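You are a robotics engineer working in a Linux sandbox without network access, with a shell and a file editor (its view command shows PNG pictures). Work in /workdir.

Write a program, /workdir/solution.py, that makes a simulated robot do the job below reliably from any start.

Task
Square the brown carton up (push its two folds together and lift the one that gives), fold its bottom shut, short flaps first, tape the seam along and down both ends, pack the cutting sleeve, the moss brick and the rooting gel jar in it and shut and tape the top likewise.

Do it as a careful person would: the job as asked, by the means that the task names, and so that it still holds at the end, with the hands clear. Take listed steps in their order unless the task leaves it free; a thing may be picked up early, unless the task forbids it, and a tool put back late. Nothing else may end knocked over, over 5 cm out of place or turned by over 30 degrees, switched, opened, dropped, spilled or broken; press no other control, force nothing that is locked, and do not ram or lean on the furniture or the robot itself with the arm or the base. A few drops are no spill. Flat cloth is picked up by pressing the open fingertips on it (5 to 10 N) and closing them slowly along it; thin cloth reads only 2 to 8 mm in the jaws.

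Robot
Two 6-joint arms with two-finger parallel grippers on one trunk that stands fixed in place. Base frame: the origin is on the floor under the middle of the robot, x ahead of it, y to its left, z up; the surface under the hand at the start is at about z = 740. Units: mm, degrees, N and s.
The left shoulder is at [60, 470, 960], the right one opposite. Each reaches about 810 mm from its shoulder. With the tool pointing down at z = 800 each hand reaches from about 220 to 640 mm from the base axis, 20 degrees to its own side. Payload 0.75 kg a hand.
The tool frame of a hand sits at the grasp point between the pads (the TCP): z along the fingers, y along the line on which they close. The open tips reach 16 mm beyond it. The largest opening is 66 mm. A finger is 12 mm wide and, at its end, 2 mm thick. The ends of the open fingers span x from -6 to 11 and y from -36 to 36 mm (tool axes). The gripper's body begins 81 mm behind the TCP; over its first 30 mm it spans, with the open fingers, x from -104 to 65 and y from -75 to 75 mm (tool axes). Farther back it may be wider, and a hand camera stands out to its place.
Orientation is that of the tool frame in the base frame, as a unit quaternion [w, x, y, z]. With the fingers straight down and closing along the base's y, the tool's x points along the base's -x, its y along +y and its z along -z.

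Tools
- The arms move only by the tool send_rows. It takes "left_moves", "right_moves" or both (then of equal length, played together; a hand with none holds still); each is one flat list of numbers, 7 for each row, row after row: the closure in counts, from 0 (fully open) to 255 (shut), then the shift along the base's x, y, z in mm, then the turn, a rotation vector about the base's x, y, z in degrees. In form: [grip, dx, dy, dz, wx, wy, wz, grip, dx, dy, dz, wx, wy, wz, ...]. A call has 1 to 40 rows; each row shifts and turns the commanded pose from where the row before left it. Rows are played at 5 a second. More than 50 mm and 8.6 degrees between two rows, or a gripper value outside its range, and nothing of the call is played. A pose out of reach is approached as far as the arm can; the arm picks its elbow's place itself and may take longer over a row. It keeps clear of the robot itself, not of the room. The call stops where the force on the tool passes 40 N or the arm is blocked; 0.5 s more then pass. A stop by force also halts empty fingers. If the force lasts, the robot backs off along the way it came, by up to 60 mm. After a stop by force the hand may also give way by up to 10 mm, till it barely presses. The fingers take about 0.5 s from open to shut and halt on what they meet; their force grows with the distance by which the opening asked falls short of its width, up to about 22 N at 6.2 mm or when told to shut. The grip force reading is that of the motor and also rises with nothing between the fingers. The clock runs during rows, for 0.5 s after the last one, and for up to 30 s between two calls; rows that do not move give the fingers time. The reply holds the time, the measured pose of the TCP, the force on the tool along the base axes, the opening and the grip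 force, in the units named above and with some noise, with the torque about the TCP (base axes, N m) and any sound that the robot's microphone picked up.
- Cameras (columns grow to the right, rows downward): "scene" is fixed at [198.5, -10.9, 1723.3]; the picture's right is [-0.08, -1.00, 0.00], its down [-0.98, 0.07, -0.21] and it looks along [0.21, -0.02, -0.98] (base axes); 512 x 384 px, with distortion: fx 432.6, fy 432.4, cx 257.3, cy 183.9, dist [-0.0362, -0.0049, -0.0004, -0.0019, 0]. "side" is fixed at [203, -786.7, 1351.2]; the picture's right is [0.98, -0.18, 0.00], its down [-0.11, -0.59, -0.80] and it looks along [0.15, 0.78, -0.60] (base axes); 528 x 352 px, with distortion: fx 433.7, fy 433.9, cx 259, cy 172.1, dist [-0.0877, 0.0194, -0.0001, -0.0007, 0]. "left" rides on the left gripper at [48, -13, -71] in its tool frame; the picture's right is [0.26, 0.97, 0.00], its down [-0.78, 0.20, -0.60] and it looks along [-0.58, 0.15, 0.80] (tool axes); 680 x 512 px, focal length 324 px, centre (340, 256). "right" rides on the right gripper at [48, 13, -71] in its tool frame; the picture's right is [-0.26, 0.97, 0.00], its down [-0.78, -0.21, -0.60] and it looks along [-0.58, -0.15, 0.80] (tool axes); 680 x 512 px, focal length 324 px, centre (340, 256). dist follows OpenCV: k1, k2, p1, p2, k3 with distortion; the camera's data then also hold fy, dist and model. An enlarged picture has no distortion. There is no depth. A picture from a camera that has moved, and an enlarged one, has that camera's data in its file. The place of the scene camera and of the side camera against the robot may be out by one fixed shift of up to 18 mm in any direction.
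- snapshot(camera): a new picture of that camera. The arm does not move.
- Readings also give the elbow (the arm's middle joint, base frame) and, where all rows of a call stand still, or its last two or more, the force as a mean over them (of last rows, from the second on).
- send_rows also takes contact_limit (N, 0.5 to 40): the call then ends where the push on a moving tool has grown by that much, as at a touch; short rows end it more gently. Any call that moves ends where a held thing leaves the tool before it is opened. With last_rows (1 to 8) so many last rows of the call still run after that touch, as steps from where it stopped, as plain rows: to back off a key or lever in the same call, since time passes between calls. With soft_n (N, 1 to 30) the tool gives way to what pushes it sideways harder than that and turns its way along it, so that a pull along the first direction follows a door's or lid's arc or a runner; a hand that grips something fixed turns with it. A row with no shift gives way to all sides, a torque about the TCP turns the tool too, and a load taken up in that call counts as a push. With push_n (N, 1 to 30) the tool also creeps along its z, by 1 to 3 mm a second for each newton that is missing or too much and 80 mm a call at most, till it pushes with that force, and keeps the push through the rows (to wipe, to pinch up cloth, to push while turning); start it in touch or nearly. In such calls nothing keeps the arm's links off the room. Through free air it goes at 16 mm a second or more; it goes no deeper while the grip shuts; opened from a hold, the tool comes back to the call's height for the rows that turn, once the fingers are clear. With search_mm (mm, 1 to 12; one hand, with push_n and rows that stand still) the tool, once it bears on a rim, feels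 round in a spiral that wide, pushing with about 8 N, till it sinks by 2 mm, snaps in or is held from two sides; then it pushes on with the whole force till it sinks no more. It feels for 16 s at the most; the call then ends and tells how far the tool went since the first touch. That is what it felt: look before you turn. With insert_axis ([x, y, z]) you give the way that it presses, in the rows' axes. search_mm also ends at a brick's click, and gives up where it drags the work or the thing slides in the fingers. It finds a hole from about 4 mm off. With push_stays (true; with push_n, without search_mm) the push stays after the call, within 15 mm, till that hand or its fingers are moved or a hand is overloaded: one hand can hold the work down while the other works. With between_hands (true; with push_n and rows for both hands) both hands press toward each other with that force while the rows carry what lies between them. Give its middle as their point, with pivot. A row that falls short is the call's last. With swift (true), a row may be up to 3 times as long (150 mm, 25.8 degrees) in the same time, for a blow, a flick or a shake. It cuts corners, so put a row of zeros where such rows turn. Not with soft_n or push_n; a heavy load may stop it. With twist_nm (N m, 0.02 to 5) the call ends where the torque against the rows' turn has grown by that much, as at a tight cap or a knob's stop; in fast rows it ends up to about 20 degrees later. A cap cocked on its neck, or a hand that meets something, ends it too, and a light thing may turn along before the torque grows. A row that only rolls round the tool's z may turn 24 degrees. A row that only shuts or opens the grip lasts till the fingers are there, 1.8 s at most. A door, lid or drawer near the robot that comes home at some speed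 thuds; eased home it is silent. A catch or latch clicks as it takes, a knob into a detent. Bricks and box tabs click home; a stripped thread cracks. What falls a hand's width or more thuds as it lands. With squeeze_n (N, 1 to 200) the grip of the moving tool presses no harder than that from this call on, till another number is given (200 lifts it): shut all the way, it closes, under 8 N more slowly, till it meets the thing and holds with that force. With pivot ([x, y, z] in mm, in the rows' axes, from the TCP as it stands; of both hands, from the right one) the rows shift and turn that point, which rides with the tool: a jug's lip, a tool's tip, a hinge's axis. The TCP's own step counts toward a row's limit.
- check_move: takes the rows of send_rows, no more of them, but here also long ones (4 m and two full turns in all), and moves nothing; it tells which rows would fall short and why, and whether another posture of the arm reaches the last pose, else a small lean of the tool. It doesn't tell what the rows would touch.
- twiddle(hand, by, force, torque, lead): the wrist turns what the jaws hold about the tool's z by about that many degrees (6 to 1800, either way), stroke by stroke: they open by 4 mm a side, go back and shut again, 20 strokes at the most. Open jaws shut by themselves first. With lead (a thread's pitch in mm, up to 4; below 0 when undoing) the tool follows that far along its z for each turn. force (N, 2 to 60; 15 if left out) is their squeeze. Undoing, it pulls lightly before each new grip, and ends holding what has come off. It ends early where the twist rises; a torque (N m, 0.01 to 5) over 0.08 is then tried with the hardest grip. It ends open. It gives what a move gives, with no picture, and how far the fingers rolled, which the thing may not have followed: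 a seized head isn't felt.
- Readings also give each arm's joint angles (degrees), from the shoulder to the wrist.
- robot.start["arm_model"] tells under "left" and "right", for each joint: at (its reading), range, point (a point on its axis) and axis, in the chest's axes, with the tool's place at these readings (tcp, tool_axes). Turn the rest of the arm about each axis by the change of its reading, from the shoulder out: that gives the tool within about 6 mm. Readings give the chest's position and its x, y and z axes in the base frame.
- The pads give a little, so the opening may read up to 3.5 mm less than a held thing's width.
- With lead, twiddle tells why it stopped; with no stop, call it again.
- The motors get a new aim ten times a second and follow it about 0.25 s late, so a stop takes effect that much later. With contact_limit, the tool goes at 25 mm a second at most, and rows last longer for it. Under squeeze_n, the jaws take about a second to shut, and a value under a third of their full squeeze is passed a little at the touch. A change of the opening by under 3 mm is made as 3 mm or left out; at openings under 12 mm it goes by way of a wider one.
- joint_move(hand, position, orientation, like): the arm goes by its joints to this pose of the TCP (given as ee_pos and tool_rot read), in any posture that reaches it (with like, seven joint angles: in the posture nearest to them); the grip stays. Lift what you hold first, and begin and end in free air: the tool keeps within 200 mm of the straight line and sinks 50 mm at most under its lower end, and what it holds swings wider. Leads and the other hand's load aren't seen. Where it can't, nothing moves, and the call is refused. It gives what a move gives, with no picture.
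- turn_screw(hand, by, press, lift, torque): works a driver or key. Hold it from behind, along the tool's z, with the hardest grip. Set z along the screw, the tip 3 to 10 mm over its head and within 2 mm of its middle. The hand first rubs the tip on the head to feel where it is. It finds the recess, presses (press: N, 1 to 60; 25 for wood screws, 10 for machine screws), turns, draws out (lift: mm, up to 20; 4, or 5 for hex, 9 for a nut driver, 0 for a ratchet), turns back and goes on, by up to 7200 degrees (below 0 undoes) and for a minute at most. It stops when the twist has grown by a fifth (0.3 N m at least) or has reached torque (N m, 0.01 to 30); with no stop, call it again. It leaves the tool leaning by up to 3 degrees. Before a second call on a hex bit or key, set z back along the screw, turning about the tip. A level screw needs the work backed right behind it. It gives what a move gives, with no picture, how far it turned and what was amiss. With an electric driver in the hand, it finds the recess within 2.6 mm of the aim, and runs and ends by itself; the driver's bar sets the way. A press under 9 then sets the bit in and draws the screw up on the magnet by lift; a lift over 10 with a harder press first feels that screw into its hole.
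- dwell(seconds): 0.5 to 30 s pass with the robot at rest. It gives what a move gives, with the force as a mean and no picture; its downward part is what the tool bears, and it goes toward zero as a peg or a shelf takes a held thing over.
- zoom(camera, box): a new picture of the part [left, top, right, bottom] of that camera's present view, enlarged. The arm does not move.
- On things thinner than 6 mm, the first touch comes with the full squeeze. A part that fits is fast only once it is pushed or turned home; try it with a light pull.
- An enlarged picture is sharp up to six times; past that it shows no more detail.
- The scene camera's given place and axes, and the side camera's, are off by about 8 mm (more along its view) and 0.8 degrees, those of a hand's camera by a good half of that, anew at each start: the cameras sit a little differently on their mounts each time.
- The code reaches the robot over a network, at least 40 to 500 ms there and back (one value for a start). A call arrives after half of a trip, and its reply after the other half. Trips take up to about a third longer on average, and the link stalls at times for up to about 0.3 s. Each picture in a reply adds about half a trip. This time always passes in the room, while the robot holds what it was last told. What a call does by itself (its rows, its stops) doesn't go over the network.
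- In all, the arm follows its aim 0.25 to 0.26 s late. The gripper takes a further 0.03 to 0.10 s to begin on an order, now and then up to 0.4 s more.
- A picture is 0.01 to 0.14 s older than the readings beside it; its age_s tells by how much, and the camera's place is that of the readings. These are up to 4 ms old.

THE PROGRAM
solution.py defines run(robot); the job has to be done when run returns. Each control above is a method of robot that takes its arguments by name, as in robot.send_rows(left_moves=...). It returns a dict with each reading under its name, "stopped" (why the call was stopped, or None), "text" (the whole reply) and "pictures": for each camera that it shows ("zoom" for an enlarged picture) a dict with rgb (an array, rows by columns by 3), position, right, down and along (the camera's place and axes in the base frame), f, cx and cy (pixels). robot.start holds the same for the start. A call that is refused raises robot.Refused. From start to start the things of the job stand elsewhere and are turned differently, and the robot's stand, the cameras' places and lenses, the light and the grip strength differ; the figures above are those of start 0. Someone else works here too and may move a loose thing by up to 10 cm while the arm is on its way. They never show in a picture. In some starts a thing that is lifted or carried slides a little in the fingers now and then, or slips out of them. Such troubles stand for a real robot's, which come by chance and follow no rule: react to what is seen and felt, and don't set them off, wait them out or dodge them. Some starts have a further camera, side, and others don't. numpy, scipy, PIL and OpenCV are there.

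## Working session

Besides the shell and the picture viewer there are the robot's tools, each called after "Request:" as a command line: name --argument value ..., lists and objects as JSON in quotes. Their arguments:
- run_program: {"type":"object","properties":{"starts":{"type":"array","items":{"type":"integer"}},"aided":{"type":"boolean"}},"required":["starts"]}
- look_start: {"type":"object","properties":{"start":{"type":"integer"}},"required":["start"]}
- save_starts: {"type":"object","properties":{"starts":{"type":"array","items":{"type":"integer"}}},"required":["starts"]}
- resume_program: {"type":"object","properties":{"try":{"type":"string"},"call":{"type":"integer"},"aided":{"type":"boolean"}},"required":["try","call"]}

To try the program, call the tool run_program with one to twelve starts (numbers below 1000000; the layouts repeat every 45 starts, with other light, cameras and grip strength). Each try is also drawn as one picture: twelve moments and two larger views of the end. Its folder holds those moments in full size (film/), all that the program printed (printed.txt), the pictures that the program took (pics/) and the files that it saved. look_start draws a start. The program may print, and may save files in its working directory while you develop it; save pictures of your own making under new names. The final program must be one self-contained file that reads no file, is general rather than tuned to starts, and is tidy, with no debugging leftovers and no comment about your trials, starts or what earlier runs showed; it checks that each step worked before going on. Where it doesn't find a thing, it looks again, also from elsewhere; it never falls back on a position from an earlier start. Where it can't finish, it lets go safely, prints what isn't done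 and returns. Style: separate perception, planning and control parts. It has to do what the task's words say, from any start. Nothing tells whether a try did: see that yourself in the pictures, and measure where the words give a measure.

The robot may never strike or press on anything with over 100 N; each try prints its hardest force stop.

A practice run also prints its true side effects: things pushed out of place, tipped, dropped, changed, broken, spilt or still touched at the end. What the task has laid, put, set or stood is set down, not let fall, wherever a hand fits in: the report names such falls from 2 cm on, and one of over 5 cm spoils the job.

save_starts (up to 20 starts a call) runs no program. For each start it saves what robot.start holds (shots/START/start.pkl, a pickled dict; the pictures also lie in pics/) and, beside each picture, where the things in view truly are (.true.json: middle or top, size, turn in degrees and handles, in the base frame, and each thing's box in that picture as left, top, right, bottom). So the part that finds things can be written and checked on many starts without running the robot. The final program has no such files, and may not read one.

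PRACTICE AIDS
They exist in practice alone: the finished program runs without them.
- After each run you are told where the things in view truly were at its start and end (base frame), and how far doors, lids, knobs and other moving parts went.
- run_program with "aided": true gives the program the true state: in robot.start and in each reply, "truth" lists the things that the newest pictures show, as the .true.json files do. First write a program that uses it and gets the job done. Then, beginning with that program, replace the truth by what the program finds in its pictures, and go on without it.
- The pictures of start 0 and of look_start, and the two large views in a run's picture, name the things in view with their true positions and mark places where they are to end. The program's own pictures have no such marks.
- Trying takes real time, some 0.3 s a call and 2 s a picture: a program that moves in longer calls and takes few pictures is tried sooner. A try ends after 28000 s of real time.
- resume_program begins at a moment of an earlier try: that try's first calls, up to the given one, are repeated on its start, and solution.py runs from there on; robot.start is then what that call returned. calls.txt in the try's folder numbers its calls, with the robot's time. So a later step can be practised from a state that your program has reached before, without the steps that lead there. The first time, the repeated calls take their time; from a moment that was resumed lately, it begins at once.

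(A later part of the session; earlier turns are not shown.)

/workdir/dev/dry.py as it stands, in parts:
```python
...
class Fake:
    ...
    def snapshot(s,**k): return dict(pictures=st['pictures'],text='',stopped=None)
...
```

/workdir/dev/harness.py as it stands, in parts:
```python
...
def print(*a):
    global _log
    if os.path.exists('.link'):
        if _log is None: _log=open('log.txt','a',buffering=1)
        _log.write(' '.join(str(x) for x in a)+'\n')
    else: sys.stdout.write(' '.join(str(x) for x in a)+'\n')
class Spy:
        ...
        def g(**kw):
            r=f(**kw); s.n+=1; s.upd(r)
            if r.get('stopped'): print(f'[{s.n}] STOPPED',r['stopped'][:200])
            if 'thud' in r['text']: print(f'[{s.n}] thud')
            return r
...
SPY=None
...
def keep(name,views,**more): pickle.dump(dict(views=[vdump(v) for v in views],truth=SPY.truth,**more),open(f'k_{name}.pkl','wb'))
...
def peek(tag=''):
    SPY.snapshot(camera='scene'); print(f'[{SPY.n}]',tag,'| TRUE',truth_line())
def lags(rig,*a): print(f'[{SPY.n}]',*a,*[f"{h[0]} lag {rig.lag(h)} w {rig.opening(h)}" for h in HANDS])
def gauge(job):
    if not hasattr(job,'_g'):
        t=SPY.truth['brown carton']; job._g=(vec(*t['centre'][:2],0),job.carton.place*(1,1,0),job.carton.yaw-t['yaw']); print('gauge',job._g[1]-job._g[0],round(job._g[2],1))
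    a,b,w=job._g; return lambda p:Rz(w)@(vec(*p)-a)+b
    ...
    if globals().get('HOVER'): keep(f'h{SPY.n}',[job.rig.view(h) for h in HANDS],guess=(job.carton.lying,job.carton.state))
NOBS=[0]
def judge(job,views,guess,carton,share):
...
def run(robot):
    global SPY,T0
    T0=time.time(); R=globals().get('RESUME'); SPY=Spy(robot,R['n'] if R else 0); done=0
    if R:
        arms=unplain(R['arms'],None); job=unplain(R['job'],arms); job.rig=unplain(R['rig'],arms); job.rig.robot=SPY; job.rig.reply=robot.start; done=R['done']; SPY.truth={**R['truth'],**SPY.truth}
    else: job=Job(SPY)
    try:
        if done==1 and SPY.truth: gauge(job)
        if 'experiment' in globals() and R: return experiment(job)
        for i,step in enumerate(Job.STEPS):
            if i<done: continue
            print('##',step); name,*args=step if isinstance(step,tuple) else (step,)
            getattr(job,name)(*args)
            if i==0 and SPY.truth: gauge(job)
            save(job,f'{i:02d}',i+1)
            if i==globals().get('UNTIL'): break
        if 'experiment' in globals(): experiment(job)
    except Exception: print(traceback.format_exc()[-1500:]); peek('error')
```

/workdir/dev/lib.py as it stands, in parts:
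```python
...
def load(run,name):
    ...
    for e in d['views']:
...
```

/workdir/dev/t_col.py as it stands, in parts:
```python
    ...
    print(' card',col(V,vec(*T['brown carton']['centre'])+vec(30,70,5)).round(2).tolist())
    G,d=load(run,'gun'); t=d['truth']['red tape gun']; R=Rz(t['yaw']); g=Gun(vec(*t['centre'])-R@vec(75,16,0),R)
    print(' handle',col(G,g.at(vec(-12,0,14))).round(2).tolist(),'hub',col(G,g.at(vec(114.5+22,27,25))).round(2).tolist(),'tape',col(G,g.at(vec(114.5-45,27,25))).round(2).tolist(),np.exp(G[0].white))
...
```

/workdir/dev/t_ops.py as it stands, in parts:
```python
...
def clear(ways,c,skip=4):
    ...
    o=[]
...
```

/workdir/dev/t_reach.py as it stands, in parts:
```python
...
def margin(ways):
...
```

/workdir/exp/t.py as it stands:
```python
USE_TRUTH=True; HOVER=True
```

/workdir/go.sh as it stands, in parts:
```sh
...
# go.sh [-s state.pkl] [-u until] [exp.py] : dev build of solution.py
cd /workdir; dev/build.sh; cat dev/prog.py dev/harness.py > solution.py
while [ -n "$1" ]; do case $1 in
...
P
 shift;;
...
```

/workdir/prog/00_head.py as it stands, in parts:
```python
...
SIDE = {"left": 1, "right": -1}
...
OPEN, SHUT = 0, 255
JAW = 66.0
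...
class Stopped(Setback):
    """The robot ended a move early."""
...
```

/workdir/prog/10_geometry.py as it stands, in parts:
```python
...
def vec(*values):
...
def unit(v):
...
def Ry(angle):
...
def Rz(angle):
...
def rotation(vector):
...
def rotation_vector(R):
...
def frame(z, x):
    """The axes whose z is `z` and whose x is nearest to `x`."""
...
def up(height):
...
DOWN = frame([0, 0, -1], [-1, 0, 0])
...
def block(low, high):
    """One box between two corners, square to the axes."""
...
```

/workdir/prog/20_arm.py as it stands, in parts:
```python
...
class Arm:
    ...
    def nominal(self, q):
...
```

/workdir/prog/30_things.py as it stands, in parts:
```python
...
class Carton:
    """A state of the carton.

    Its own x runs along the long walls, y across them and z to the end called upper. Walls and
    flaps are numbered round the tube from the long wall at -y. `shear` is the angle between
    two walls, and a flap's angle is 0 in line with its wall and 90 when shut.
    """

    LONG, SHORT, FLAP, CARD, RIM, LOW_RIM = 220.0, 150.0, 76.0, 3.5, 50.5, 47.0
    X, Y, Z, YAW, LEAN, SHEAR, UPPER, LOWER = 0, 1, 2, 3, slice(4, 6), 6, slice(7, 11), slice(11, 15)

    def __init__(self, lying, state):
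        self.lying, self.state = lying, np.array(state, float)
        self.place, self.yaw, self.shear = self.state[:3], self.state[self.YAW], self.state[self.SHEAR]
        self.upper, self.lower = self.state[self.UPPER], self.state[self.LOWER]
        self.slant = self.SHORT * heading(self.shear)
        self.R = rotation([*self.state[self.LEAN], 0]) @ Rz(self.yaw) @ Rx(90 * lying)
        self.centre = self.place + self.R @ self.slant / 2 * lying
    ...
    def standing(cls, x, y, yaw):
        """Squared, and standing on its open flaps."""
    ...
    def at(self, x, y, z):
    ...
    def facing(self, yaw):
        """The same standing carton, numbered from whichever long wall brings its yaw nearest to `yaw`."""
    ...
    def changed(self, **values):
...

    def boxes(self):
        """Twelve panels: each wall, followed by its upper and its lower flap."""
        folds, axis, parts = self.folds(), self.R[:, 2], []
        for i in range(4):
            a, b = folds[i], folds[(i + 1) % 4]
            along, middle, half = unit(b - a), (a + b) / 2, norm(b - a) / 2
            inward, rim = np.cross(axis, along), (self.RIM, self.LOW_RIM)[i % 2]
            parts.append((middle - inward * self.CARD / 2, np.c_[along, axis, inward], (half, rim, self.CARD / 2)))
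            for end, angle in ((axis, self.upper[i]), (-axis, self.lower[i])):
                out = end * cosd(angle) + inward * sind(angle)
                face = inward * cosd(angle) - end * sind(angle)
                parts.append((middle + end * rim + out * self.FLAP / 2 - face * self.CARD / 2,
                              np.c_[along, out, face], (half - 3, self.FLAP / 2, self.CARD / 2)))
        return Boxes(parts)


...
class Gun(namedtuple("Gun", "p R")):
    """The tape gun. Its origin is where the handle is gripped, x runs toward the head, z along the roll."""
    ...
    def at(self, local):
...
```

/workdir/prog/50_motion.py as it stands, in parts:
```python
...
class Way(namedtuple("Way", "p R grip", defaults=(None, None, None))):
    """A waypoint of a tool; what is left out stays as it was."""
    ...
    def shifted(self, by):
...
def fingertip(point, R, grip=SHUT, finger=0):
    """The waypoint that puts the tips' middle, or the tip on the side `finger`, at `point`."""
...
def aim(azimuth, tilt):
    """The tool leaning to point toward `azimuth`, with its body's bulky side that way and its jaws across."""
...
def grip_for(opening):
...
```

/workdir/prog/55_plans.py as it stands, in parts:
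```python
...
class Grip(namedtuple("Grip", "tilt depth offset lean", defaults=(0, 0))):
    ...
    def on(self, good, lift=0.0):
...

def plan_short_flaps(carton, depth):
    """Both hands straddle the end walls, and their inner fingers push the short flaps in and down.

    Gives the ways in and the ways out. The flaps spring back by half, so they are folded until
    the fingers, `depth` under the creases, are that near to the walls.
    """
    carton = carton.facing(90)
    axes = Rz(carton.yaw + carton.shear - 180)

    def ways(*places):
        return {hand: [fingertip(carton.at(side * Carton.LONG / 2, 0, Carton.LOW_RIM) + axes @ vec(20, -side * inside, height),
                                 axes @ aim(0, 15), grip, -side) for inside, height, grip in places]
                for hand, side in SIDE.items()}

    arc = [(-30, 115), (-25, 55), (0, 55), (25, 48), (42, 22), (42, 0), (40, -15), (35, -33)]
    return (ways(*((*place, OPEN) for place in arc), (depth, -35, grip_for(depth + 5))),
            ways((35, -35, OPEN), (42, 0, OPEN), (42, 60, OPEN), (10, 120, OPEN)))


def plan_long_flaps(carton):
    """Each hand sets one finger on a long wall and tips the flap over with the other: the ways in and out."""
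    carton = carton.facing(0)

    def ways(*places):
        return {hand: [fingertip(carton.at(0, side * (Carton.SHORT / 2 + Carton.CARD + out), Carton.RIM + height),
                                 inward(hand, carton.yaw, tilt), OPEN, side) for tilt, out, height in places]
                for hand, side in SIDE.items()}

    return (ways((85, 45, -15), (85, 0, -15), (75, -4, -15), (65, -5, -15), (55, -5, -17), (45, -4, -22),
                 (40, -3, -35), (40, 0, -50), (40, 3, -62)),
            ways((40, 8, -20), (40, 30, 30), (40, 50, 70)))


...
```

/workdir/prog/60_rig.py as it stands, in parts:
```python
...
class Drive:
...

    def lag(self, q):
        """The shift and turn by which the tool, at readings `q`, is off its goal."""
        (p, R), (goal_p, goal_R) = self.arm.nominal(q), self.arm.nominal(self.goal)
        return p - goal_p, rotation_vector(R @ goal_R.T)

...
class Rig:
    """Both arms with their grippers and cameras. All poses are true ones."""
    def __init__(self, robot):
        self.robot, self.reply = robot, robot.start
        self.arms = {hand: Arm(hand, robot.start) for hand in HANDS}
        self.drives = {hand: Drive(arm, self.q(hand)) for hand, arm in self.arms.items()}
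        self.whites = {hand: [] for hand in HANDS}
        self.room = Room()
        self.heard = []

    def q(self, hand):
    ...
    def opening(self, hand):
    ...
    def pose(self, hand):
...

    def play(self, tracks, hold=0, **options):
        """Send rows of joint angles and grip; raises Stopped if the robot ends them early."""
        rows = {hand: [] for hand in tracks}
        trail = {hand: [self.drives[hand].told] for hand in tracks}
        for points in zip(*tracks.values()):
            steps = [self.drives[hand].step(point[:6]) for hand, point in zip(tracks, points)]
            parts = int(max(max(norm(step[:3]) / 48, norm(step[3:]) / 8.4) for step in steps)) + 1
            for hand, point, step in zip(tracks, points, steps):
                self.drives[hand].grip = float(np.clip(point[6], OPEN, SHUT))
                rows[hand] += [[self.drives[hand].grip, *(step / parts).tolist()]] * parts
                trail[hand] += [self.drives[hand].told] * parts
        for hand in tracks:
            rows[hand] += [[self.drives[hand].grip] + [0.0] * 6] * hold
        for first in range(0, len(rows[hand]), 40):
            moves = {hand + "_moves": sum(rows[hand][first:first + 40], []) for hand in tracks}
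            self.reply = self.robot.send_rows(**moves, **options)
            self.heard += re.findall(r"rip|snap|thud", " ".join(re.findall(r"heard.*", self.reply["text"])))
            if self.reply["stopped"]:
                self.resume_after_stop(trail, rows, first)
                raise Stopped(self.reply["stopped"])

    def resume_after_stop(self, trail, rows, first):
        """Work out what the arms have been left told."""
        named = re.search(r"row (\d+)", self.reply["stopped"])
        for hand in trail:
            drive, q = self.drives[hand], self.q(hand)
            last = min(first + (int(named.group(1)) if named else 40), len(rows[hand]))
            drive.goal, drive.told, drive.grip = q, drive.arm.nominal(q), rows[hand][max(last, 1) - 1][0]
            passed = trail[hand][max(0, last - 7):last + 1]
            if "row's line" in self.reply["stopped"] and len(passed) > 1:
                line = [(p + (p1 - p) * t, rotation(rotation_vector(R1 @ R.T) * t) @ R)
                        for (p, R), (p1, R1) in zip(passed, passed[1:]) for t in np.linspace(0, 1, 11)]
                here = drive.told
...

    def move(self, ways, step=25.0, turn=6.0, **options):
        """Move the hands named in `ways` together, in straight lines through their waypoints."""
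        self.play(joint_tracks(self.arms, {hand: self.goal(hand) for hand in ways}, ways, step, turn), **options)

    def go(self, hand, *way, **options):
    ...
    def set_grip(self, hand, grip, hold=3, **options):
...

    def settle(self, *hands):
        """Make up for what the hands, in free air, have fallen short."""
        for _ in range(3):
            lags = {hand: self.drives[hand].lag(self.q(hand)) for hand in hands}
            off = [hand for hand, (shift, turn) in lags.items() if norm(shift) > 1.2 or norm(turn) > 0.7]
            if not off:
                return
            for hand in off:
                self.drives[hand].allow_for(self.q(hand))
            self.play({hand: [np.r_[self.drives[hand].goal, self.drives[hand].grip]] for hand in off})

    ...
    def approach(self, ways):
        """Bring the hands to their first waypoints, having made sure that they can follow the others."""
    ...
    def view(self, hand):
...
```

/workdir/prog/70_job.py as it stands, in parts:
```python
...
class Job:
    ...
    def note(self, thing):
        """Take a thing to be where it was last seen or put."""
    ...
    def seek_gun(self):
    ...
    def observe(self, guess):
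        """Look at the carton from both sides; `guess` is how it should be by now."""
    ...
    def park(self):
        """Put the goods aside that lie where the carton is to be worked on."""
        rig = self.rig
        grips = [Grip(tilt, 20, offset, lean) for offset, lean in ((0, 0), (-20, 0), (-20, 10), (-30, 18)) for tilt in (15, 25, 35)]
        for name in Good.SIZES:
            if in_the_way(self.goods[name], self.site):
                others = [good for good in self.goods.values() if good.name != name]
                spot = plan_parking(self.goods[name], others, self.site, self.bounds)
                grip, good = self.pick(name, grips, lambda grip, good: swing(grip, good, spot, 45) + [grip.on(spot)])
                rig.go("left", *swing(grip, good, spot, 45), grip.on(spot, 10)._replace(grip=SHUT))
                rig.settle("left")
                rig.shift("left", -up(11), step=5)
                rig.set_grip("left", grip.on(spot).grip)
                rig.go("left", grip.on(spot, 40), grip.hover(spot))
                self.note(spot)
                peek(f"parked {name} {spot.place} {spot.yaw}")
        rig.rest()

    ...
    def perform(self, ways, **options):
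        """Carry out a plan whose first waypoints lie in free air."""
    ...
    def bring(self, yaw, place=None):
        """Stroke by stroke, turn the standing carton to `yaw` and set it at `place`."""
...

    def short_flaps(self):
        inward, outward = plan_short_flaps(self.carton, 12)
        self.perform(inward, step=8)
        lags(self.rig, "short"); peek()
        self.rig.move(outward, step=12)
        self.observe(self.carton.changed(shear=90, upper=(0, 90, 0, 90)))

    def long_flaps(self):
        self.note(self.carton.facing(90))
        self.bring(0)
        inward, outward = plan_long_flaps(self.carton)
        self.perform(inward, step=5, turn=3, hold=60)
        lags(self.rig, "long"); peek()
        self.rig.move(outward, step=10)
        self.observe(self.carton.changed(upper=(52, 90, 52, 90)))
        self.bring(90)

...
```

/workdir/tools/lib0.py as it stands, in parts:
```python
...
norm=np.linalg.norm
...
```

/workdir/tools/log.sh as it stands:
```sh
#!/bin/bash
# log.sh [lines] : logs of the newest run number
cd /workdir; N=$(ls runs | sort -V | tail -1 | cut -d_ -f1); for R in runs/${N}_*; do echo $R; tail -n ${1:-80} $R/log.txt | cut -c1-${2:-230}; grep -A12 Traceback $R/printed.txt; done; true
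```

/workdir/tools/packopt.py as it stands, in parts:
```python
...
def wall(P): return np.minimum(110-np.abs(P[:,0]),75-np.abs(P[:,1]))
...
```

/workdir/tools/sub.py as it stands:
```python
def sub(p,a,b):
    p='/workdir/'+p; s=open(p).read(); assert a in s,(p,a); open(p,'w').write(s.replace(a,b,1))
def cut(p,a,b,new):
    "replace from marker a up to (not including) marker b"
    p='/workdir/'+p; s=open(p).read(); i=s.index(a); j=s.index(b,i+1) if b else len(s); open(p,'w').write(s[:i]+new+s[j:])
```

```bash
cd /workdir && cat > /tmp/e1.py <<'P'
from sub import *
cut('prog/60_rig.py','    def play(','    def move(','''    def play(self, tracks, hold=0, **options):
        """Send rows of joint angles and grip; raises Stopped if the robot ends them early."""
        rows, numbers = {hand: [] for hand in tracks}, []
        trail = {hand: [self.drives[hand].told] for hand in tracks}
        for number, points in enumerate(zip(*tracks.values())):
            steps = [self.drives[hand].step(point[:6]) for hand, point in zip(tracks, points)]
            parts = int(max(max(norm(step[:3]) / 48, norm(step[3:]) / 8.4) for step in steps)) + 1
            numbers += [number] * parts
            for hand, point, step in zip(tracks, points, steps):
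                self.drives[hand].grip = float(np.clip(point[6], OPEN, SHUT))
                rows[hand] += [[self.drives[hand].grip, *(step / parts).tolist()]] * parts
                trail[hand] += [self.drives[hand].told] * parts
        numbers += numbers[-1:] * hold
        for hand in tracks:
            rows[hand] += [[self.drives[hand].grip] + [0.0] * 6] * hold
        for first in range(0, len(numbers), 40):
            moves = {hand + "_moves": sum(rows[hand][first:first + 40], []) for hand in tracks}
            self.reply = self.robot.send_rows(**moves, **options)
            self.heard += re.findall(r"rip|snap|thud", " ".join(re.findall(r"heard.*", self.reply["text"])))
            reason = self.reply["stopped"]
            if reason:
                named = re.search(r"row (\\d+)", reason)
                last = int(np.clip(first + (int(named.group(1)) if named else 40), 1, len(numbers))) - 1
                for hand in tracks:
                    passed = trail[hand][max(0, last - 6):last + 2] if "row's line" in reason else []
                    self.drives[hand].halt(self.q(hand), rows[hand][last][0], passed)
                if "left the tool" not in reason or self.laden & set(tracks) or len(numbers) == 1:
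                    raise Stopped(reason)
                rest = {hand: track[min(numbers[last] + 1, len(track) - 1):] for hand, track in tracks.items()}
                return self.play(rest, min(hold, max(0, len(numbers) - last - 2)), **options)

''')
sub('prog/60_rig.py','''    def lag(self, q):''','''    def halt(self, q, grip, passed):
        """Note what a stop has left the arm told: the pose at `q`, or the nearest one on the rows `passed`."""
        here = self.arm.nominal(q)
        line = [(p + (p1 - p) * t, rotation(rotation_vector(R1 @ R.T) * t) @ R)
                for (p, R), (p1, R1) in zip(passed, passed[1:]) for t in np.linspace(0, 1, 11)]
        self.goal, self.grip = q, grip
        self.told = min(line, key=lambda on: norm(on[0] - here[0]) + norm(rotation_vector(on[1] @ here[1].T)), default=here)

    def lag(self, q):''')
sub('prog/60_rig.py','        self.heard = []\n','        self.heard, self.laden = [], set()\n')
sub('dev/harness.py','job.rig.reply=robot.start;','job.rig.reply=robot.start; [job.rig.__dict__.setdefault(k,v) for k,v in Rig(SPY).__dict__.items()] if "arm_model" in robot.start and "left" in robot.start.get("pictures",{}) and "right" in robot.start["pictures"] else job.rig.__dict__.setdefault("laden",set());')
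P
PYTHONPATH=tools python /tmp/e1.py; ./go.sh -s runs/066_start21/st_05.pkl exp/t.py
```

```text
resume at call 238
```

Request:
resume_program --try "066_start21" --call 238 --aided true

```text
start 21: the program ran to its end; ended at 555 s after 50 calls; force stops 1, the hardest at 40 N; side effects: swap carton back bottom is still touched; swap carton front bottom is still touched; picture: runs/069_start21/film.png
truly, at the start (base frame, mm): brown carton middle [373.0, -171.0, 742.0], turned -61.0 degrees; cutting sleeve middle [512.0, 83.0, 759.0], turned -121.0 degrees; brown carton inside top [335.0, -193.0, 818.0], turned -61.0 degrees; moss brick middle [402.0, 82.0, 756.0], turned -91.0 degrees; rooting gel jar middle [319.0, 129.0, 760.0], turned -123.0 degrees; brown carton front bottom flap middle [296.0, -214.0, 742.0], turned to 0.0 degrees (shut 90.0, open 0.0); brown carton back bottom flap middle [369.0, -345.0, 751.0], turned to 0.0 degrees (shut 90.0, open 0.0); brown carton left bottom flap middle [282.0, -182.0, 748.0], turned to 0.0 degrees (shut 90.0, open 0.0); brown carton back wall middle [447.0, -302.0, 751.0], turned to 178.0 degrees (shut 90.0, open 0.0); brown carton left wall middle [356.0, -140.0, 748.0], turned to 2.0 degrees (shut 90.0, open 0.0); brown carton right bottom flap middle [390.0, -374.0, 744.0], turned to -0.0 degrees (shut 90.0, open 0.0); brown carton right wall middle [464.0, -332.0, 744.0], turned to 2.0 degrees (shut 90.0, open 0.0); brown carton front top flap middle [451.0, -127.0, 742.0], turned to 0.0 degrees (shut 90.0, open 0.0); brown carton left top flap middle [430.0, -99.0, 748.0], turned to 0.0 degrees (shut 90.0, open 0.0); brown carton back top flap middle [524.0, -258.0, 751.0],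 turned to 0.0 degrees (shut 90.0, open 0.0); brown carton right top flap middle [538.0, -291.0, 744.0], turned to -0.0 degrees (shut 90.0, open 0.0)
truly, at the end (base frame, mm): brown carton middle [394.0, 56.0, 866.0], turned -177.0 degrees; cutting sleeve middle [556.0, 263.0, 759.0], turned -90.0 degrees; brown carton inside top [399.0, -20.0, 911.0], turned -177.0 degrees; moss brick middle [470.0, 252.0, 756.0], turned 0.0 degrees; rooting gel jar middle [379.0, 253.0, 760.0], turned -123.0 degrees; brown carton front bottom flap middle [395.0, 52.0, 955.0], turned to 6.4 degrees (shut 90.0, open 0.0); brown carton back bottom flap middle [401.0, -91.0, 955.0], turned to 8.7 degrees (shut 90.0, open 0.0); brown carton back wall middle [401.0, -97.0, 866.0], turned to 90.6 degrees (shut 90.0, open 0.0); brown carton left bottom flap middle [473.0, -16.0, 926.0], turned to 70.7 degrees (shut 90.0, open 0.0); brown carton right bottom flap middle [324.0, -25.0, 913.0], turned to 89.9 degrees (shut 90.0, open 0.0); brown carton left wall middle [509.0, -14.0, 866.0], turned to 89.4 degrees (shut 90.0, open 0.0); brown carton front top flap middle [394.0, 56.0, 778.0], turned to 0.0 degrees (shut 90.0, open 0.0); brown carton back top flap middle [401.0, -96.0, 778.0], turned to 1.2 degrees (shut 90.0, open 0.0); brown carton right wall middle [286.0, -26.0, 866.0], turned to 89.4 degrees (shut 90.0, open 0.0); brown carton left top flap middle [509.0, -14.0, 782.0], turned to 0.0 degrees (shut 90.0, open 0.0); brown carton right top flap middle [286.0, -26.0, 782.0], turned to -0.0 degrees (shut 90.0, open 0.0)
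truly, parts that move: brown carton front bottom flap turns from 90 (shut) to 0 (open) degrees: 0 at the start, -1.4 to 6.4 on the way, 6.4 at the end; brown carton back bottom flap turns from 90 (shut) to 0 (open) degrees: 0 at the start, -1.5 to 8.9 on the way, 8.7 at the end; brown carton left bottom flap turns from 90 (shut) to 0 (open) degrees: 0 at the start, 0 to 132 on the way, 70.7 at the end; brown carton back wall turns from 90 (shut) to 0 (open) degrees: 178 at the start, 90.6 to 178 on the way, 90.6 at the end; brown carton left wall turns from 90 (shut) to 0 (open) degrees: 2 at the start, 2 to 89.4 on the way, 89.4 at the end; brown carton right bottom flap turns from 90 (shut) to 0 (open) degrees: -0 at the start, -0 to 161.2 on the way, 89.9 at the end; brown carton right wall turns from 90 (shut) to 0 (open) degrees: 2 at the start, 2 to 89.4 on the way, 89.4 at the end; brown carton front top flap turns from 90 (shut) to 0 (open) degrees: 0 at the start, -0.8 to 1.1 on the way, 0 at the end
```

```bash
cd /workdir && tools/log.sh
```

```text
runs/069_start21
## short_flaps
[246] STOPPED stopped in row 29 (right hand): the held thing left the tool; the commanded pose is now the measured one
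[247] short l lag [ 0.4 -4.9  7.2] w 37.4 r lag [0.1 2.5 5.5] w 17.4
[248]  | TRUE babof=-1 baw=93 carton[296, -20, 866] y-90 t90 sleeve[556, 263, 759] y-90 t0 fbof=-1 ftf=1 lbof=132 lw=87 brick[470, 252, 756] y0 t0 rbof=161 rw=87 jar[379, 253, 760] y-123 t0
[254] TRUE [372.9 -25.1 866.5 -90.1  87. ] [-1.4 92.9 -1.4 70.1] [ 0.8 -0.   0.7  0. ] tilt 90 ERR [ 0.3 -0.9  0.9 -0.5  0. ] [0.4 4.3 0.1 8.3] 0.55
== saved 06 call 254 t 28
## long_flaps
[267] TRUE [372.5  -7.6 866.5  43.9  88.6] [-1.4 70.  -1.4 90. ] [ 1.   0.  -0.8 -0. ] tilt 90 ERR [-1.4 -0.2  1.4 -0.2  0. ] [-0.5 -3.1  0.7  5. ] 0.59
[280] TRUE [372.  -14.6 866.5  -0.1  87.4] [ 1.5 70.   0.7 89.9] [ 1.2  0.  -0.8 -0. ] tilt 90 ERR [-0.3  0.3  0.6 -0.5  0. ] [-0.9  0.7 -0.5  4. ] 0.74
[287] STOPPED stopped in row 25 (right hand): the force on the tool passed its limit at 40 N (the readings are from after the stop); the commanded pose is now the measured one
Traceback (most recent call last):
  File "solution.py", line 1799, in run
    getattr(job,name)(*args)
    ~~~~~~~~~~~~~~~~~^^^^^^^
  File "solution.py", line 1701, in long_flaps
    self.perform(inward, step=5, turn=3, hold=60)
    ~~~~~~~~~~~~^^^^^^^^^^^^^^^^^^^^^^^^^^^^^^^^^
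  File "solution.py", line 1627, in perform
    self.rig.move({hand: way[1:] for hand, way in ways.items()}, **options)
    ~~~~~~~~~~~~~^^^^^^^^^^^^^^^^^^^^^^^^^^^^^^^^^^^^^^^^^^^^^^^^^^^^^^^^^^
  File "solution.py", line 1415, in move
    self.play(joint_tracks(self.arms, {hand: self.goal(hand) for hand in ways}, ways, step, turn), **options)
    ~~~~~~~~~^^^^^^^^^^^^^^^^^^^^^^^^^^^^^^^^^^^^^^^^^^^^^^^^^^^^^^^^^^^^^^^^^^^^^^^^^^^^^^^^^^^^^^^^^^^^^^^^
  File "solution.py", line 1409, in play
    raise Stopped(reason)
<run_path>.Stopped: stopped in row 25 (right hand): the force on the tool passed its limit at 40 N (the readings are from after the stop); the commanded pose is now the measured one

[288] error | TRUE babof=9 batf=1 baw=91 carton[394, 56, 866] y-177 t90 sleeve[556, 263, 759] y-90 t0 fbof=6 lbof=71 lw=89 brick[470, 252, 756] y0 t0 rbof=90 rw=89 jar[379, 253, 760] y-123 t0
```

```bash
cd /workdir && cat > /tmp/e1.py <<'P'
from sub import *
sub('prog/70_job.py','rig.set_grip("left", grip.on(spot).grip)','rig.set_grip("left", grip.on(spot).grip, squeeze_n=200)')
sub('prog/70_job.py','self.perform(inward, step=8)','self.perform(inward, step=8, squeeze_n=200)')
P
PYTHONPATH=tools python /tmp/e1.py; ./go.sh -s runs/066_start21/st_05.pkl exp/t.py
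```

```text
resume at call 238
```

Request:
resume_program --try "066_start21" --call 238 --aided true

```text
start 21: the program ran to its end; ended at 551 s after 47 calls; force stops 1, the hardest at 40 N; side effects: swap carton back bottom is still touched; swap carton front bottom is still touched; picture: runs/070_start21/film.png
truly, at the start (base frame, mm): brown carton middle [373.0, -171.0, 742.0], turned -61.0 degrees; cutting sleeve middle [512.0, 83.0, 759.0], turned -121.0 degrees; brown carton inside top [335.0, -193.0, 818.0], turned -61.0 degrees; moss brick middle [402.0, 82.0, 756.0], turned -91.0 degrees; rooting gel jar middle [319.0, 129.0, 760.0], turned -123.0 degrees; brown carton front bottom flap middle [296.0, -214.0, 742.0], turned to 0.0 degrees (shut 90.0, open 0.0); brown carton back bottom flap middle [369.0, -345.0, 751.0], turned to 0.0 degrees (shut 90.0, open 0.0); brown carton left bottom flap middle [282.0, -182.0, 748.0], turned to 0.0 degrees (shut 90.0, open 0.0); brown carton back wall middle [447.0, -302.0, 751.0], turned to 178.0 degrees (shut 90.0, open 0.0); brown carton left wall middle [356.0, -140.0, 748.0], turned to 2.0 degrees (shut 90.0, open 0.0); brown carton right bottom flap middle [390.0, -374.0, 744.0], turned to -0.0 degrees (shut 90.0, open 0.0); brown carton right wall middle [464.0, -332.0, 744.0], turned to 2.0 degrees (shut 90.0, open 0.0); brown carton front top flap middle [451.0, -127.0, 742.0], turned to 0.0 degrees (shut 90.0, open 0.0); brown carton left top flap middle [430.0, -99.0, 748.0], turned to 0.0 degrees (shut 90.0, open 0.0); brown carton back top flap middle [524.0, -258.0, 751.0], turned to 0.0 degrees (shut 90.0, open 0.0); brown carton right top flap middle [538.0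, -291.0, 744.0], turned to -0.0 degrees (shut 90.0, open 0.0)
truly, at the end (base frame, mm): brown carton middle [379.0, 52.0, 866.0], turned -176.0 degrees; cutting sleeve middle [556.0, 263.0, 759.0], turned -90.0 degrees; brown carton inside top [384.0, -25.0, 911.0], turned -176.0 degrees; moss brick middle [470.0, 252.0, 756.0], turned 0.0 degrees; rooting gel jar middle [379.0, 253.0, 760.0], turned -123.0 degrees; brown carton front bottom flap middle [380.0, 40.0, 953.0], turned to 17.9 degrees (shut 90.0, open 0.0); brown carton back bottom flap middle [389.0, -91.0, 954.0], turned to 16.5 degrees (shut 90.0, open 0.0); brown carton back wall middle [390.0, -102.0, 866.0], turned to 90.1 degrees (shut 90.0, open 0.0); brown carton left bottom flap middle [458.0, -20.0, 919.0], turned to 81.0 degrees (shut 90.0, open 0.0); brown carton right bottom flap middle [311.0, -30.0, 917.0], turned to 83.7 degrees (shut 90.0, open 0.0); brown carton left wall middle [496.0, -17.0, 866.0], turned to 89.9 degrees (shut 90.0, open 0.0); brown carton front top flap middle [379.0, 53.0, 778.0], turned to -1.5 degrees (shut 90.0, open 0.0); brown carton back top flap middle [390.0, -100.0, 778.0], turned to 3.1 degrees (shut 90.0, open 0.0); brown carton right wall middle [273.0, -33.0, 866.0], turned to 89.9 degrees (shut 90.0, open 0.0); brown carton left top flap middle [496.0, -17.0, 782.0], turned to 0.0 degrees (shut 90.0, open 0.0); brown carton right top flap middle [273.0, -33.0, 782.0], turned to -0.0 degrees (shut 90.0, open 0.0)
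truly, parts that move: brown carton front bottom flap turns from 90 (shut) to 0 (open) degrees: 0 at the start, -1.3 to 18.1 on the way, 17.9 at the end; brown carton back bottom flap turns from 90 (shut) to 0 (open) degrees: 0 at the start, -1.4 to 16.5 on the way, 16.5 at the end; brown carton left bottom flap turns from 90 (shut) to 0 (open) degrees: 0 at the start, 0 to 151 on the way, 81 at the end; brown carton back wall turns from 90 (shut) to 0 (open) degrees: 178 at the start, 87.6 to 178 on the way, 90.1 at the end; brown carton left wall turns from 90 (shut) to 0 (open) degrees: 2 at the start, 2 to 92.4 on the way, 89.9 at the end; brown carton right bottom flap turns from 90 (shut) to 0 (open) degrees: -0 at the start, -0 to 156.5 on the way, 83.7 at the end; brown carton right wall turns from 90 (shut) to 0 (open) degrees: 2 at the start, 2 to 92.4 on the way, 89.9 at the end; brown carton front top flap turns from 90 (shut) to 0 (open) degrees: 0 at the start, -1.5 to 0.9 on the way, -1.5 at the end
```

```bash
cd /workdir && tools/log.sh
```

```text
runs/070_start21
## short_flaps
[245] short l lag [ 4.1 -3.   8.1] w 18.2 r lag [1.  1.4 3.4] w 17.3
[246]  | TRUE babof=-1 batf=1 baw=95 carton[297, -23, 866] y-91 t90 sleeve[556, 263, 759] y-90 t0 fbof=-1 lbof=151 lw=85 brick[470, 252, 756] y0 t0 rbof=156 rw=85 jar[379, 253, 760] y-123 t0
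[252] TRUE [371.7 -33.6 866.5 -91.1  87.6] [-1.3 83.8 -1.4 79.3] [ 0.2 -0.   0.9  0. ] tilt 90 ERR [ 0.4  0.3 -0.6 -0.1 -0.7] [ 0.2  4.8 -0.1  1.2] 0.57
== saved 06 call 252 t 26
## long_flaps
[263] TRUE [369.7 -11.6 866.5  43.9  92.6] [-1.4 79.2 -1.3 83.7] [ 1.4  0.  -1.  -0. ] tilt 90 ERR [ 0.8 -0.4  1.5 -0.1 -0.1] [ 0.8  2.7 -1.8  6.3] 0.61
[276] TRUE [370.7 -14.1 866.5  -0.1  91.9] [ 1.5 79.1  1.5 83.7] [-0.9  0.  -1.  -0. ] tilt 90 ERR [-1.7 -0.4  0.9 -0.1 -0.2] [-1.   0.3 -0.2  4.2] 0.68
[284] STOPPED stopped in row 27 (right hand): the force on the tool passed its limit at 40 N (the readings are from after the stop); the commanded pose is now the measured one
Traceback (most recent call last):
  File "solution.py", line 1799, in run
    getattr(job,name)(*args)
    ~~~~~~~~~~~~~~~~~^^^^^^^
  File "solution.py", line 1701, in long_flaps
    self.perform(inward, step=5, turn=3, hold=60)
    ~~~~~~~~~~~~^^^^^^^^^^^^^^^^^^^^^^^^^^^^^^^^^
  File "solution.py", line 1627, in perform
    self.rig.move({hand: way[1:] for hand, way in ways.items()}, **options)
    ~~~~~~~~~~~~~^^^^^^^^^^^^^^^^^^^^^^^^^^^^^^^^^^^^^^^^^^^^^^^^^^^^^^^^^^
  File "solution.py", line 1415, in move
    self.play(joint_tracks(self.arms, {hand: self.goal(hand) for hand in ways}, ways, step, turn), **options)
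    ~~~~~~~~~^^^^^^^^^^^^^^^^^^^^^^^^^^^^^^^^^^^^^^^^^^^^^^^^^^^^^^^^^^^^^^^^^^^^^^^^^^^^^^^^^^^^^^^^^^^^^^^^
  File "solution.py", line 1409, in play
    raise Stopped(reason)
<run_path>.Stopped: stopped in row 27 (right hand): the force on the tool passed its limit at 40 N (the readings are from after the stop); the commanded pose is now the measured one

[285] error | TRUE babof=16 batf=3 baw=90 carton[379, 52, 866] y-176 t90 sleeve[556, 263, 759] y-90 t0 fbof=18 ftf=-2 lbof=81 lw=90 brick[470, 252, 756] y0 t0 rbof=84 rw=90 jar[379, 253, 760] y-123 t0
```

```bash
cd /workdir && cat > /tmp/e1.py <<'P'
from sub import *
cut('prog/55_plans.py','def plan_short_flaps','def plan_long_flaps','''def plan_short_flaps(carton):
    """Both hands straddle the end walls, and their inner fingers push the short flaps in: the ways in and out.

    The flaps spring back by half, so one that is not yet down is pinched right against its wall.
    """
    carton = carton.facing(90)
    axes = Rz(carton.yaw + carton.shear - 180)
    inward, outward = {}, {}
    for hand, side in SIDE.items():
        crease = carton.at(side * Carton.LONG / 2, 0, Carton.LOW_RIM)

        def tip(inside, height, grip=OPEN):
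            return fingertip(crease + axes @ vec(20, -side * inside, height), axes @ aim(0, 15), grip, -side)

        gap = 5 if carton.upper[2 - side] < Carton.DOWN else 17
        arc = [(-25, 115), (-25, 55), (0, 55), (25, 48), (42, 22), (42, 0), (40, -15), (35, -35)]
        inward[hand] = [*(tip(*place) for place in arc), tip(gap, -38, grip_for(gap + 4))]
        outward[hand] = [tip(*place) for place in ((35, -35), (42, 0), (42, 60), (10, 120))]
    return inward, outward


''')
sub('prog/30_things.py','    X, Y, Z, YAW','    DOWN, CREASED = 87.0, 38.0\n    X, Y, Z, YAW')
cut('prog/70_job.py','    def short_flaps','    def long_flaps','''    def short_flaps(self):
        for seconds in (3, 12, 30):
            inward, outward = plan_short_flaps(self.carton)
            self.perform(inward, step=8, squeeze_n=200)
            self.rig.wait(seconds)
            lags(self.rig, "short"); peek()
            self.rig.move(outward, step=12)
            self.observe(self.carton.changed(shear=90, upper=(0, 90, 0, 90)))
            if self.carton.upper[1::2].min() > Carton.DOWN:
                break

''')
sub('prog/70_job.py','''step=5, turn=3, hold=60)
''','''step=5, turn=3)
        self.rig.wait(25)
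''')
sub('prog/60_rig.py','    def settle(','''    def wait(self, seconds):
        self.reply = self.robot.dwell(seconds=seconds)

    def settle(''')
P
PYTHONPATH=tools python /tmp/e1.py; ./go.sh -s runs/066_start21/st_05.pkl exp/t.py
```

```text
resume at call 238
```

Request:
resume_program --try "066_start21" --call 238 --aided true

```text
start 21: the program ran to its end; ended at 465 s after 9 calls; force stops 0; side effects: swap carton right is still touched; swap carton left is still touched; swap carton left bottom is still touched; swap carton right bottom is still touched; picture: runs/071_start21/film.png
truly, at the start (base frame, mm): brown carton middle [373.0, -171.0, 742.0], turned -61.0 degrees; cutting sleeve middle [512.0, 83.0, 759.0], turned -121.0 degrees; brown carton inside top [335.0, -193.0, 818.0], turned -61.0 degrees; moss brick middle [402.0, 82.0, 756.0], turned -91.0 degrees; rooting gel jar middle [319.0, 129.0, 760.0], turned -123.0 degrees; brown carton front bottom flap middle [296.0, -214.0, 742.0], turned to 0.0 degrees (shut 90.0, open 0.0); brown carton back bottom flap middle [369.0, -345.0, 751.0], turned to 0.0 degrees (shut 90.0, open 0.0); brown carton left bottom flap middle [282.0, -182.0, 748.0], turned to 0.0 degrees (shut 90.0, open 0.0); brown carton back wall middle [447.0, -302.0, 751.0], turned to 178.0 degrees (shut 90.0, open 0.0); brown carton left wall middle [356.0, -140.0, 748.0], turned to 2.0 degrees (shut 90.0, open 0.0); brown carton right bottom flap middle [390.0, -374.0, 744.0], turned to -0.0 degrees (shut 90.0, open 0.0); brown carton right wall middle [464.0, -332.0, 744.0], turned to 2.0 degrees (shut 90.0, open 0.0); brown carton front top flap middle [451.0, -127.0, 742.0], turned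 to 0.0 degrees (shut 90.0, open 0.0); brown carton left top flap middle [430.0, -99.0, 748.0], turned to 0.0 degrees (shut 90.0, open 0.0); brown carton back top flap middle [524.0, -258.0, 751.0], turned to 0.0 degrees (shut 90.0, open 0.0); brown carton right top flap middle [538.0, -291.0, 744.0], turned to -0.0 degrees (shut 90.0, open 0.0)
truly, at the end (base frame, mm): brown carton middle [298.0, -22.0, 867.0], turned -91.0 degrees; cutting sleeve middle [556.0, 263.0, 759.0], turned -90.0 degrees; brown carton inside top [375.0, -23.0, 911.0], turned -91.0 degrees; moss brick middle [470.0, 252.0, 756.0], turned 0.0 degrees; rooting gel jar middle [379.0, 253.0, 760.0], turned -123.0 degrees; brown carton right bottom flap middle [374.0, -135.0, 876.0], turned to 169.9 degrees (shut 90.0, open 0.0); brown carton left bottom flap middle [375.0, 72.0, 877.0], turned to 163.9 degrees (shut 90.0, open 0.0); brown carton right wall middle [373.0, -141.0, 867.0], turned to 84.7 degrees (shut 90.0, open 0.0); brown carton left wall middle [376.0, 82.0, 866.0], turned to 84.7 degrees (shut 90.0, open 0.0); brown carton right top flap middle [373.0, -142.0, 782.0], turned to -0.0 degrees (shut 90.0, open 0.0); brown carton left top flap middle [376.0, 82.0, 782.0], turned to 0.0 degrees (shut 90.0, open 0.0); brown carton back wall middle [451.0, -38.0, 867.0], turned to 95.3 degrees (shut 90.0, open 0.0); brown carton back bottom flap middle [452.0, -37.0, 956.0], turned to -1.4 degrees (shut 90.0, open 0.0); brown carton front bottom flap middle [297.0, -21.0, 956.0], turned to -1.3 degrees (shut 90.0, open 0.0); brown carton back top flap middle [450.0, -38.0, 778.0], turned to 0.9 degrees (shut 90.0, open 0.0); brown carton front top flap middle [299.0, -22.0, 778.0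], turned to 0.6 degrees (shut 90.0, open 0.0)
truly, parts that move: brown carton front bottom flap turns from 90 (shut) to 0 (open) degrees: 0 at the start, -1.3 to 0 on the way, -1.3 at the end; brown carton back bottom flap turns from 90 (shut) to 0 (open) degrees: 0 at the start, -1.4 to 0.2 on the way, -1.4 at the end; brown carton left bottom flap turns from 90 (shut) to 0 (open) degrees: 0 at the start, 0 to 165.3 on the way, 163.9 at the end; brown carton back wall turns from 90 (shut) to 0 (open) degrees: 178 at the start, 95.2 to 178 on the way, 95.3 at the end; brown carton left wall turns from 90 (shut) to 0 (open) degrees: 2 at the start, 2 to 84.8 on the way, 84.7 at the end; brown carton right bottom flap turns from 90 (shut) to 0 (open) degrees: -0 at the start, -0 to 169.9 on the way, 169.9 at the end; brown carton right wall turns from 90 (shut) to 0 (open) degrees: 2 at the start, 2 to 84.8 on the way, 84.7 at the end; brown carton front top flap turns from 90 (shut) to 0 (open) degrees: 0 at the start, -0.1 to 0.9 on the way, 0.6 at the end
```

```bash
cd /workdir && tools/log.sh
```

```text
runs/071_start21
## short_flaps
[245] STOPPED stopped in row 29 (right hand): the held thing left the tool; the commanded pose is now the measured one
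[246] STOPPED stopped in row 1 (left hand): the held thing left the tool; the commanded pose is now the measured one
Traceback (most recent call last):
  File "solution.py", line 1810, in run
    getattr(job,name)(*args)
    ~~~~~~~~~~~~~~~~~^^^^^^^
  File "solution.py", line 1699, in short_flaps
    self.perform(inward, step=8, squeeze_n=200)
    ~~~~~~~~~~~~^^^^^^^^^^^^^^^^^^^^^^^^^^^^^^^
  File "solution.py", line 1633, in perform
    self.rig.move({hand: way[1:] for hand, way in ways.items()}, **options)
    ~~~~~~~~~~~~~^^^^^^^^^^^^^^^^^^^^^^^^^^^^^^^^^^^^^^^^^^^^^^^^^^^^^^^^^^
  File "solution.py", line 1418, in move
    self.play(joint_tracks(self.arms, {hand: self.goal(hand) for hand in ways}, ways, step, turn), **options)
    ~~~~~~~~~^^^^^^^^^^^^^^^^^^^^^^^^^^^^^^^^^^^^^^^^^^^^^^^^^^^^^^^^^^^^^^^^^^^^^^^^^^^^^^^^^^^^^^^^^^^^^^^^
  File "solution.py", line 1414, in play
    return self.play(rest, min(hold, max(0, len(numbers) - last - 2)), **options)
           ~~~~~~~~~^^^^^^^^^^^^^^^^^^^^^^^^^^^^^^^^^^^^^^^^^^^^^^^^^^^^^^^^^^^^^
  File "solution.py", line 1412, in play
    raise Stopped(reason)
<run_path>.Stopped: stopped in row 1 (left hand): the held thing left the tool; the commanded pose is now the measured one

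[247] error | TRUE babof=-1 batf=1 baw=95 carton[298, -22, 867] y-91 t90 sleeve[556, 263, 759] y-90 t0 fbof=-1 ftf=1 lbof=164 lw=85 brick[470, 252, 756] y0 t0 rbof=170 rw=85 jar[379, 253, 760] y-123 t0
```

```bash
cd /workdir && cat > /tmp/e1.py <<'P'
from sub import *
sub('prog/60_rig.py','def play(self, tracks, hold=0, **options):','def play(self, tracks, hold=0, retries=4, **options):')
sub('prog/60_rig.py',' or len(numbers) == 1:',' or not retries:')
sub('prog/60_rig.py','len(numbers) - last - 2)), **options)','len(numbers) - last - 2)), retries - 1, **options)')
sub('prog/30_things.py','''    def boxes(self):
        parts = block((-79''','''    def carried(self, p, R):
        """In the base frame, if this is the gun's pose in a tool at `p` and `R`."""
        return Gun(p + R @ self.p, R @ self.R)

    def boxes(self):
        parts = block((-79''')
open('/workdir/prog/55_plans.py','a').write('''

def plan_gun_lift(gun):
    """From over the handle down to it, and up again in an arc on which the gun pivots until it hangs."""

    def holding(rise, lift=0.0):
        pivot = gun.at(vec(225, 0, -29) + Ry(rise) @ vec(-225, 0, 26)) + up(lift)
        R = gun.R @ aim(0, 0.4 * rise)
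        return Way(pivot - R[:, 2] * 14, R)

    return [holding(0, 110), holding(0, 35), *(holding(rise) for rise in range(0, 71, 10)), holding(70, 45)]


def plan_hold_down(carton):
    """The left fingers press the long flaps shut near the left end: the ways down and up."""
    carton = carton.facing(90)

    def tips(height, opening):
        return fingertip(carton.at(85, 0, Carton.RIM + height), aim(carton.yaw + 180, 45), grip_for(opening))

    return ([tips(95, JAW), tips(40, JAW), tips(25, 58), tips(10, 50), tips(-5, 43), tips(-15, 43)],
            [tips(10, 43), tips(95, JAW)])


class Taping:
    """The right hand's ways for half a strip: from past the seam's middle to its right end, and down.

    Places are those of the roller's axle, along the seam and over the creases; `lean` is the handle's.
    """

    TOP, WALL = 3.0, -115.0

    def __init__(self, carton, held):
        self.carton, self.held = carton.facing(90), held

    def roller(self, along, height, lean):
        axes = Rz(self.carton.yaw) @ Ry(-lean) @ frame([0, -1, 0], [0, 0, -1])
        R = axes @ self.held.R.T
        return Way(self.carton.at(along, 0, Carton.RIM + height) - R @ self.held.at(Gun.ROLLER), R, SHUT)

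    def ways(self, *places):
        return [self.roller(*place) for place in places]

    def arrive(self):
        return self.ways((-200, 45, 22), (-100, 50, 22), (12, 35, 22))

    def along(self):
        return self.ways((12, self.TOP, 22), (-122, self.TOP, 22), (-135, 10, 30), (-138, 0, 60), (-138, -15, 96))

    def down(self):
        return self.ways((self.WALL, -15, 96), (self.WALL, 6, 96), (-138, 6, 96), (-138, -15, 96),
                         (self.WALL, -15, 96), (self.WALL, -30, 92), (self.WALL, -45, 88))

    def tear(self):
        return self.ways((-140, -45, 88), (-170, -25, 88), (-230, -10, 80))
''')
cut('prog/70_job.py','    STEPS',None,'''    def fetch_gun(self):
        rig = self.rig
        self.seek_gun()
        way = plan_gun_lift(self.gun)
        rig.approach({"right": [way[0]._replace(grip=OPEN), *way[1:]]})
        for point in way[1:3]:
            rig.go("right", point, step=15)
            rig.settle("right")
        rig.set_grip("right", SHUT, hold=4, squeeze_n=200)
        lags(rig, "gun gripped")
        rig.laden.add("right")
        rig.go("right", *way[3:], step=15, hold=2)
        self.check_gun()

    def check_gun(self):
        self.held = true_held(self)

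    def return_gun(self):
        rig, way = self.rig, plan_gun_lift(self.gun)
        rig.go("right", way[-1].shifted(up(30)), step=20, turn=4)
        self.check_gun()
        rig.go("right", *way[:1:-1], step=12)
        rig.laden.clear()
        rig.set_grip("right", OPEN)
        rig.go("right", way[1], way[0])
        peek(f"gun back {self.gun.p}")

    def tape_half(self):
        rig = self.rig
        self.fetch_gun()
        press, release = plan_hold_down(self.carton)
        self.perform({"left": press}, step=6)
        lags(rig, "held"); peek()
        rig.go("right", *Taping(self.carton, self.held).arrive(), step=20, turn=4)
        rig.settle("right")
        self.check_gun()
        for part in (Taping.along, Taping.down, Taping.tear):
            rig.heard.clear()
            rig.go("right", *part(Taping(self.carton, self.held)), step=4, turn=2)
            lags(rig, part.__name__, rig.heard); peek()
            self.check_gun()
        rig.go("left", *release, step=12)
        rig.go("right", Taping(self.carton, self.held).roller(-250, 30, 22), turn=4)
        self.return_gun()
        self.observe(self.carton.changed(upper=90))

    def about(self):
        self.note(self.carton.facing(90))
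        self.bring(270)

    STEPS = ("calibrate", "survey", "park", "place_flat", "square", "stand_up", "short_flaps", "long_flaps",
             "tape_half", "about", "tape_half")
''')
sub('dev/harness.py','NOBS=[0]','''def true_held(job):
    rig=job.rig; v=rig.view("right"); SPY.snapshot(camera='scene'); t=SPY.truth['red tape gun']; g=gauge(job); c=g(t['centre']); p,R=rig.pose("right")
    d=unit(c-g(t['handles'][0])); z=unit(np.cross(d,R[:,1])); G=np.c_[d,np.cross(z,d),z]@Rz(-9.7); H=Gun(R.T@(c+G@vec(-76,-18,0)-p),R.T@G)
    print(f'[{SPY.n}] held',H.p,'roller',H.at(Gun.ROLLER),'x',H.R[:,0]*100,'w',rig.opening('right'),'tilt',t['tilt'])
    keep(f'g{SPY.n}',[v],held=tuple(H),tool=(p,R)); return H
NOBS=[0]''')
P
PYTHONPATH=tools python /tmp/e1.py; sed -i "s/'hovering'\"/'hovering'\\\\|'true_held'\"/" go.sh; ./go.sh -s runs/066_start21/st_05.pkl exp/t.py; cat > dev/t_gun.py <<'P'
from t_ops import *
for x in (370,405):
  for z in (866.5,794):
    c=Carton.standing(x,-15,90).changed(z=z,shear=90,upper=(0,90,0,90)); a,b=plan_hold_down(c); print(x,z,margin({'left':a+b}))
    for beta in (-10,0,10,20):
        H=Gun(vec(0,0,14),Ry(beta)@frame([-1,0,0],[0,0,1])); T=Taping(c,H)
        print('   ',beta,H.at(Gun.ROLLER),[margin({'right':w}) for w in (T.arrive(),T.along(),T.down(),T.tear()+[T.roller(-250,30,22)])])
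import json
o=[]
for i in range(45):
    t=[t for f in glob.glob(f'/workdir/shots/{i}/pics/*.true.json') for t in (lambda j:j if isinstance(j,list) else j['things'])(json.load(open(f))) if t['name']=='red tape gun']
    if not t: o.append('?'); continue
    t=t[0]; G=Rz(t['yaw']); g=Gun(vec(*t['centre'])+G@vec(-76,-18,0),G); o.append(f"{i}:{int(g.p[0])},{int(g.p[1])},{int(t['yaw'])} "+margin({'right':plan_gun_lift(g)}))
print(' | '.join(o))
P
cd dev; python t_gun.py
```

```text
370 866.5 l:19/4
    -10 [-37.7 -32.  227.7] ["right arm's joints do not ", 'right arm does not reach [', 'r:14/4', 'r:10/4']
    0 [  0. -32. 231.] ["right arm's joints do not ", 'r:6/2', 'r:19/4', 'r:18/4']
    10 [ 37.7 -32.  227.7] ['r:5/2', 'r:19/2', 'r:23/4', 'r:24/4']
    20 [ 74.2 -32.  217.9] ['r:18/2', 'r:26/4', 'r:26/4', 'r:29/4']
370 794 l:15/4
    -10 [-37.7 -32.  227.7] ['r:10/2', 'r:14/1', 'r:14/1', 'r:19/4']
    0 [  0. -32. 231.] ['r:22/2', 'r:16/1', 'r:16/1', 'r:22/1']
    10 [ 37.7 -32.  227.7] ['r:31/2', 'r:17/1', 'r:17/1', 'r:23/1']
    20 [ 74.2 -32.  217.9] ['r:40/2', 'r:18/1', 'r:18/1', 'r:24/1']
405 866.5 l:23/4
    -10 [-37.7 -32.  227.7] ["right arm's joints do not ", 'right arm does not reach [', 'r:13/4', 'r:7/4']
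    0 [  0. -32. 231.] ["right arm's joints do not ", 'right arm does not reach [', 'r:18/4', 'r:18/4']
    10 [ 37.7 -32.  227.7] ['right arm does not reach [', 'r:8/2', 'r:23/4', 'r:25/4']
    20 [ 74.2 -32.  217.9] ['r:9/2', 'r:21/2', 'r:27/4', 'r:31/4']
405 794 l:18/4
    -10 [-37.7 -32.  227.7] ["right arm's joints do not ", 'r:6/2', 'r:12/1', 'r:17/1']
    0 [  0. -32. 231.] ['r:10/2', 'r:14/1', 'r:14/1', 'r:20/1']
    10 [ 37.7 -32.  227.7] ['r:23/2', 'r:16/1', 'r:16/1', 'r:22/1']
    20 [ 74.2 -32.  217.9] ['r:33/2', 'r:18/1', 'r:18/1', 'r:23/1']resume at call 238
Traceback (most recent call last):
  File "/workdir/dev/t_gun.py", line 13, in <module>
    t=t[0]; G=Rz(t['yaw']); g=Gun(vec(*t['centre'])+G@vec(-76,-18,0),G); o.append(f"{i}:{int(g.p[0])},{int(g.p[1])},{int(t['yaw'])} "+margin({'right':plan_gun_lift(g)}))
                                                                                                                                      ~~~~~~^^^^^^^^^^^^^^^^^^^^^^^^^^^^
  File "/workdir/dev/t_reach.py", line 4, in margin
    try: T=joint_tracks(A,{h:w[0] for h,w in ways.items()},ways,30,10)
           ~~~~~~~~~~~~^^^^^^^^^^^^^^^^^^^^^^^^^^^^^^^^^^^^^^^^^^^^^^^
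  File "/workdir/dev/prog.py", line 935, in joint_tracks
    tracks[hand].append(np.r_[q, grip + (end.grip - grip) * share])
                                         ~~~~~~~~~^~~~~~
TypeError: unsupported operand type(s) for -: 'NoneType' and 'NoneType'
```

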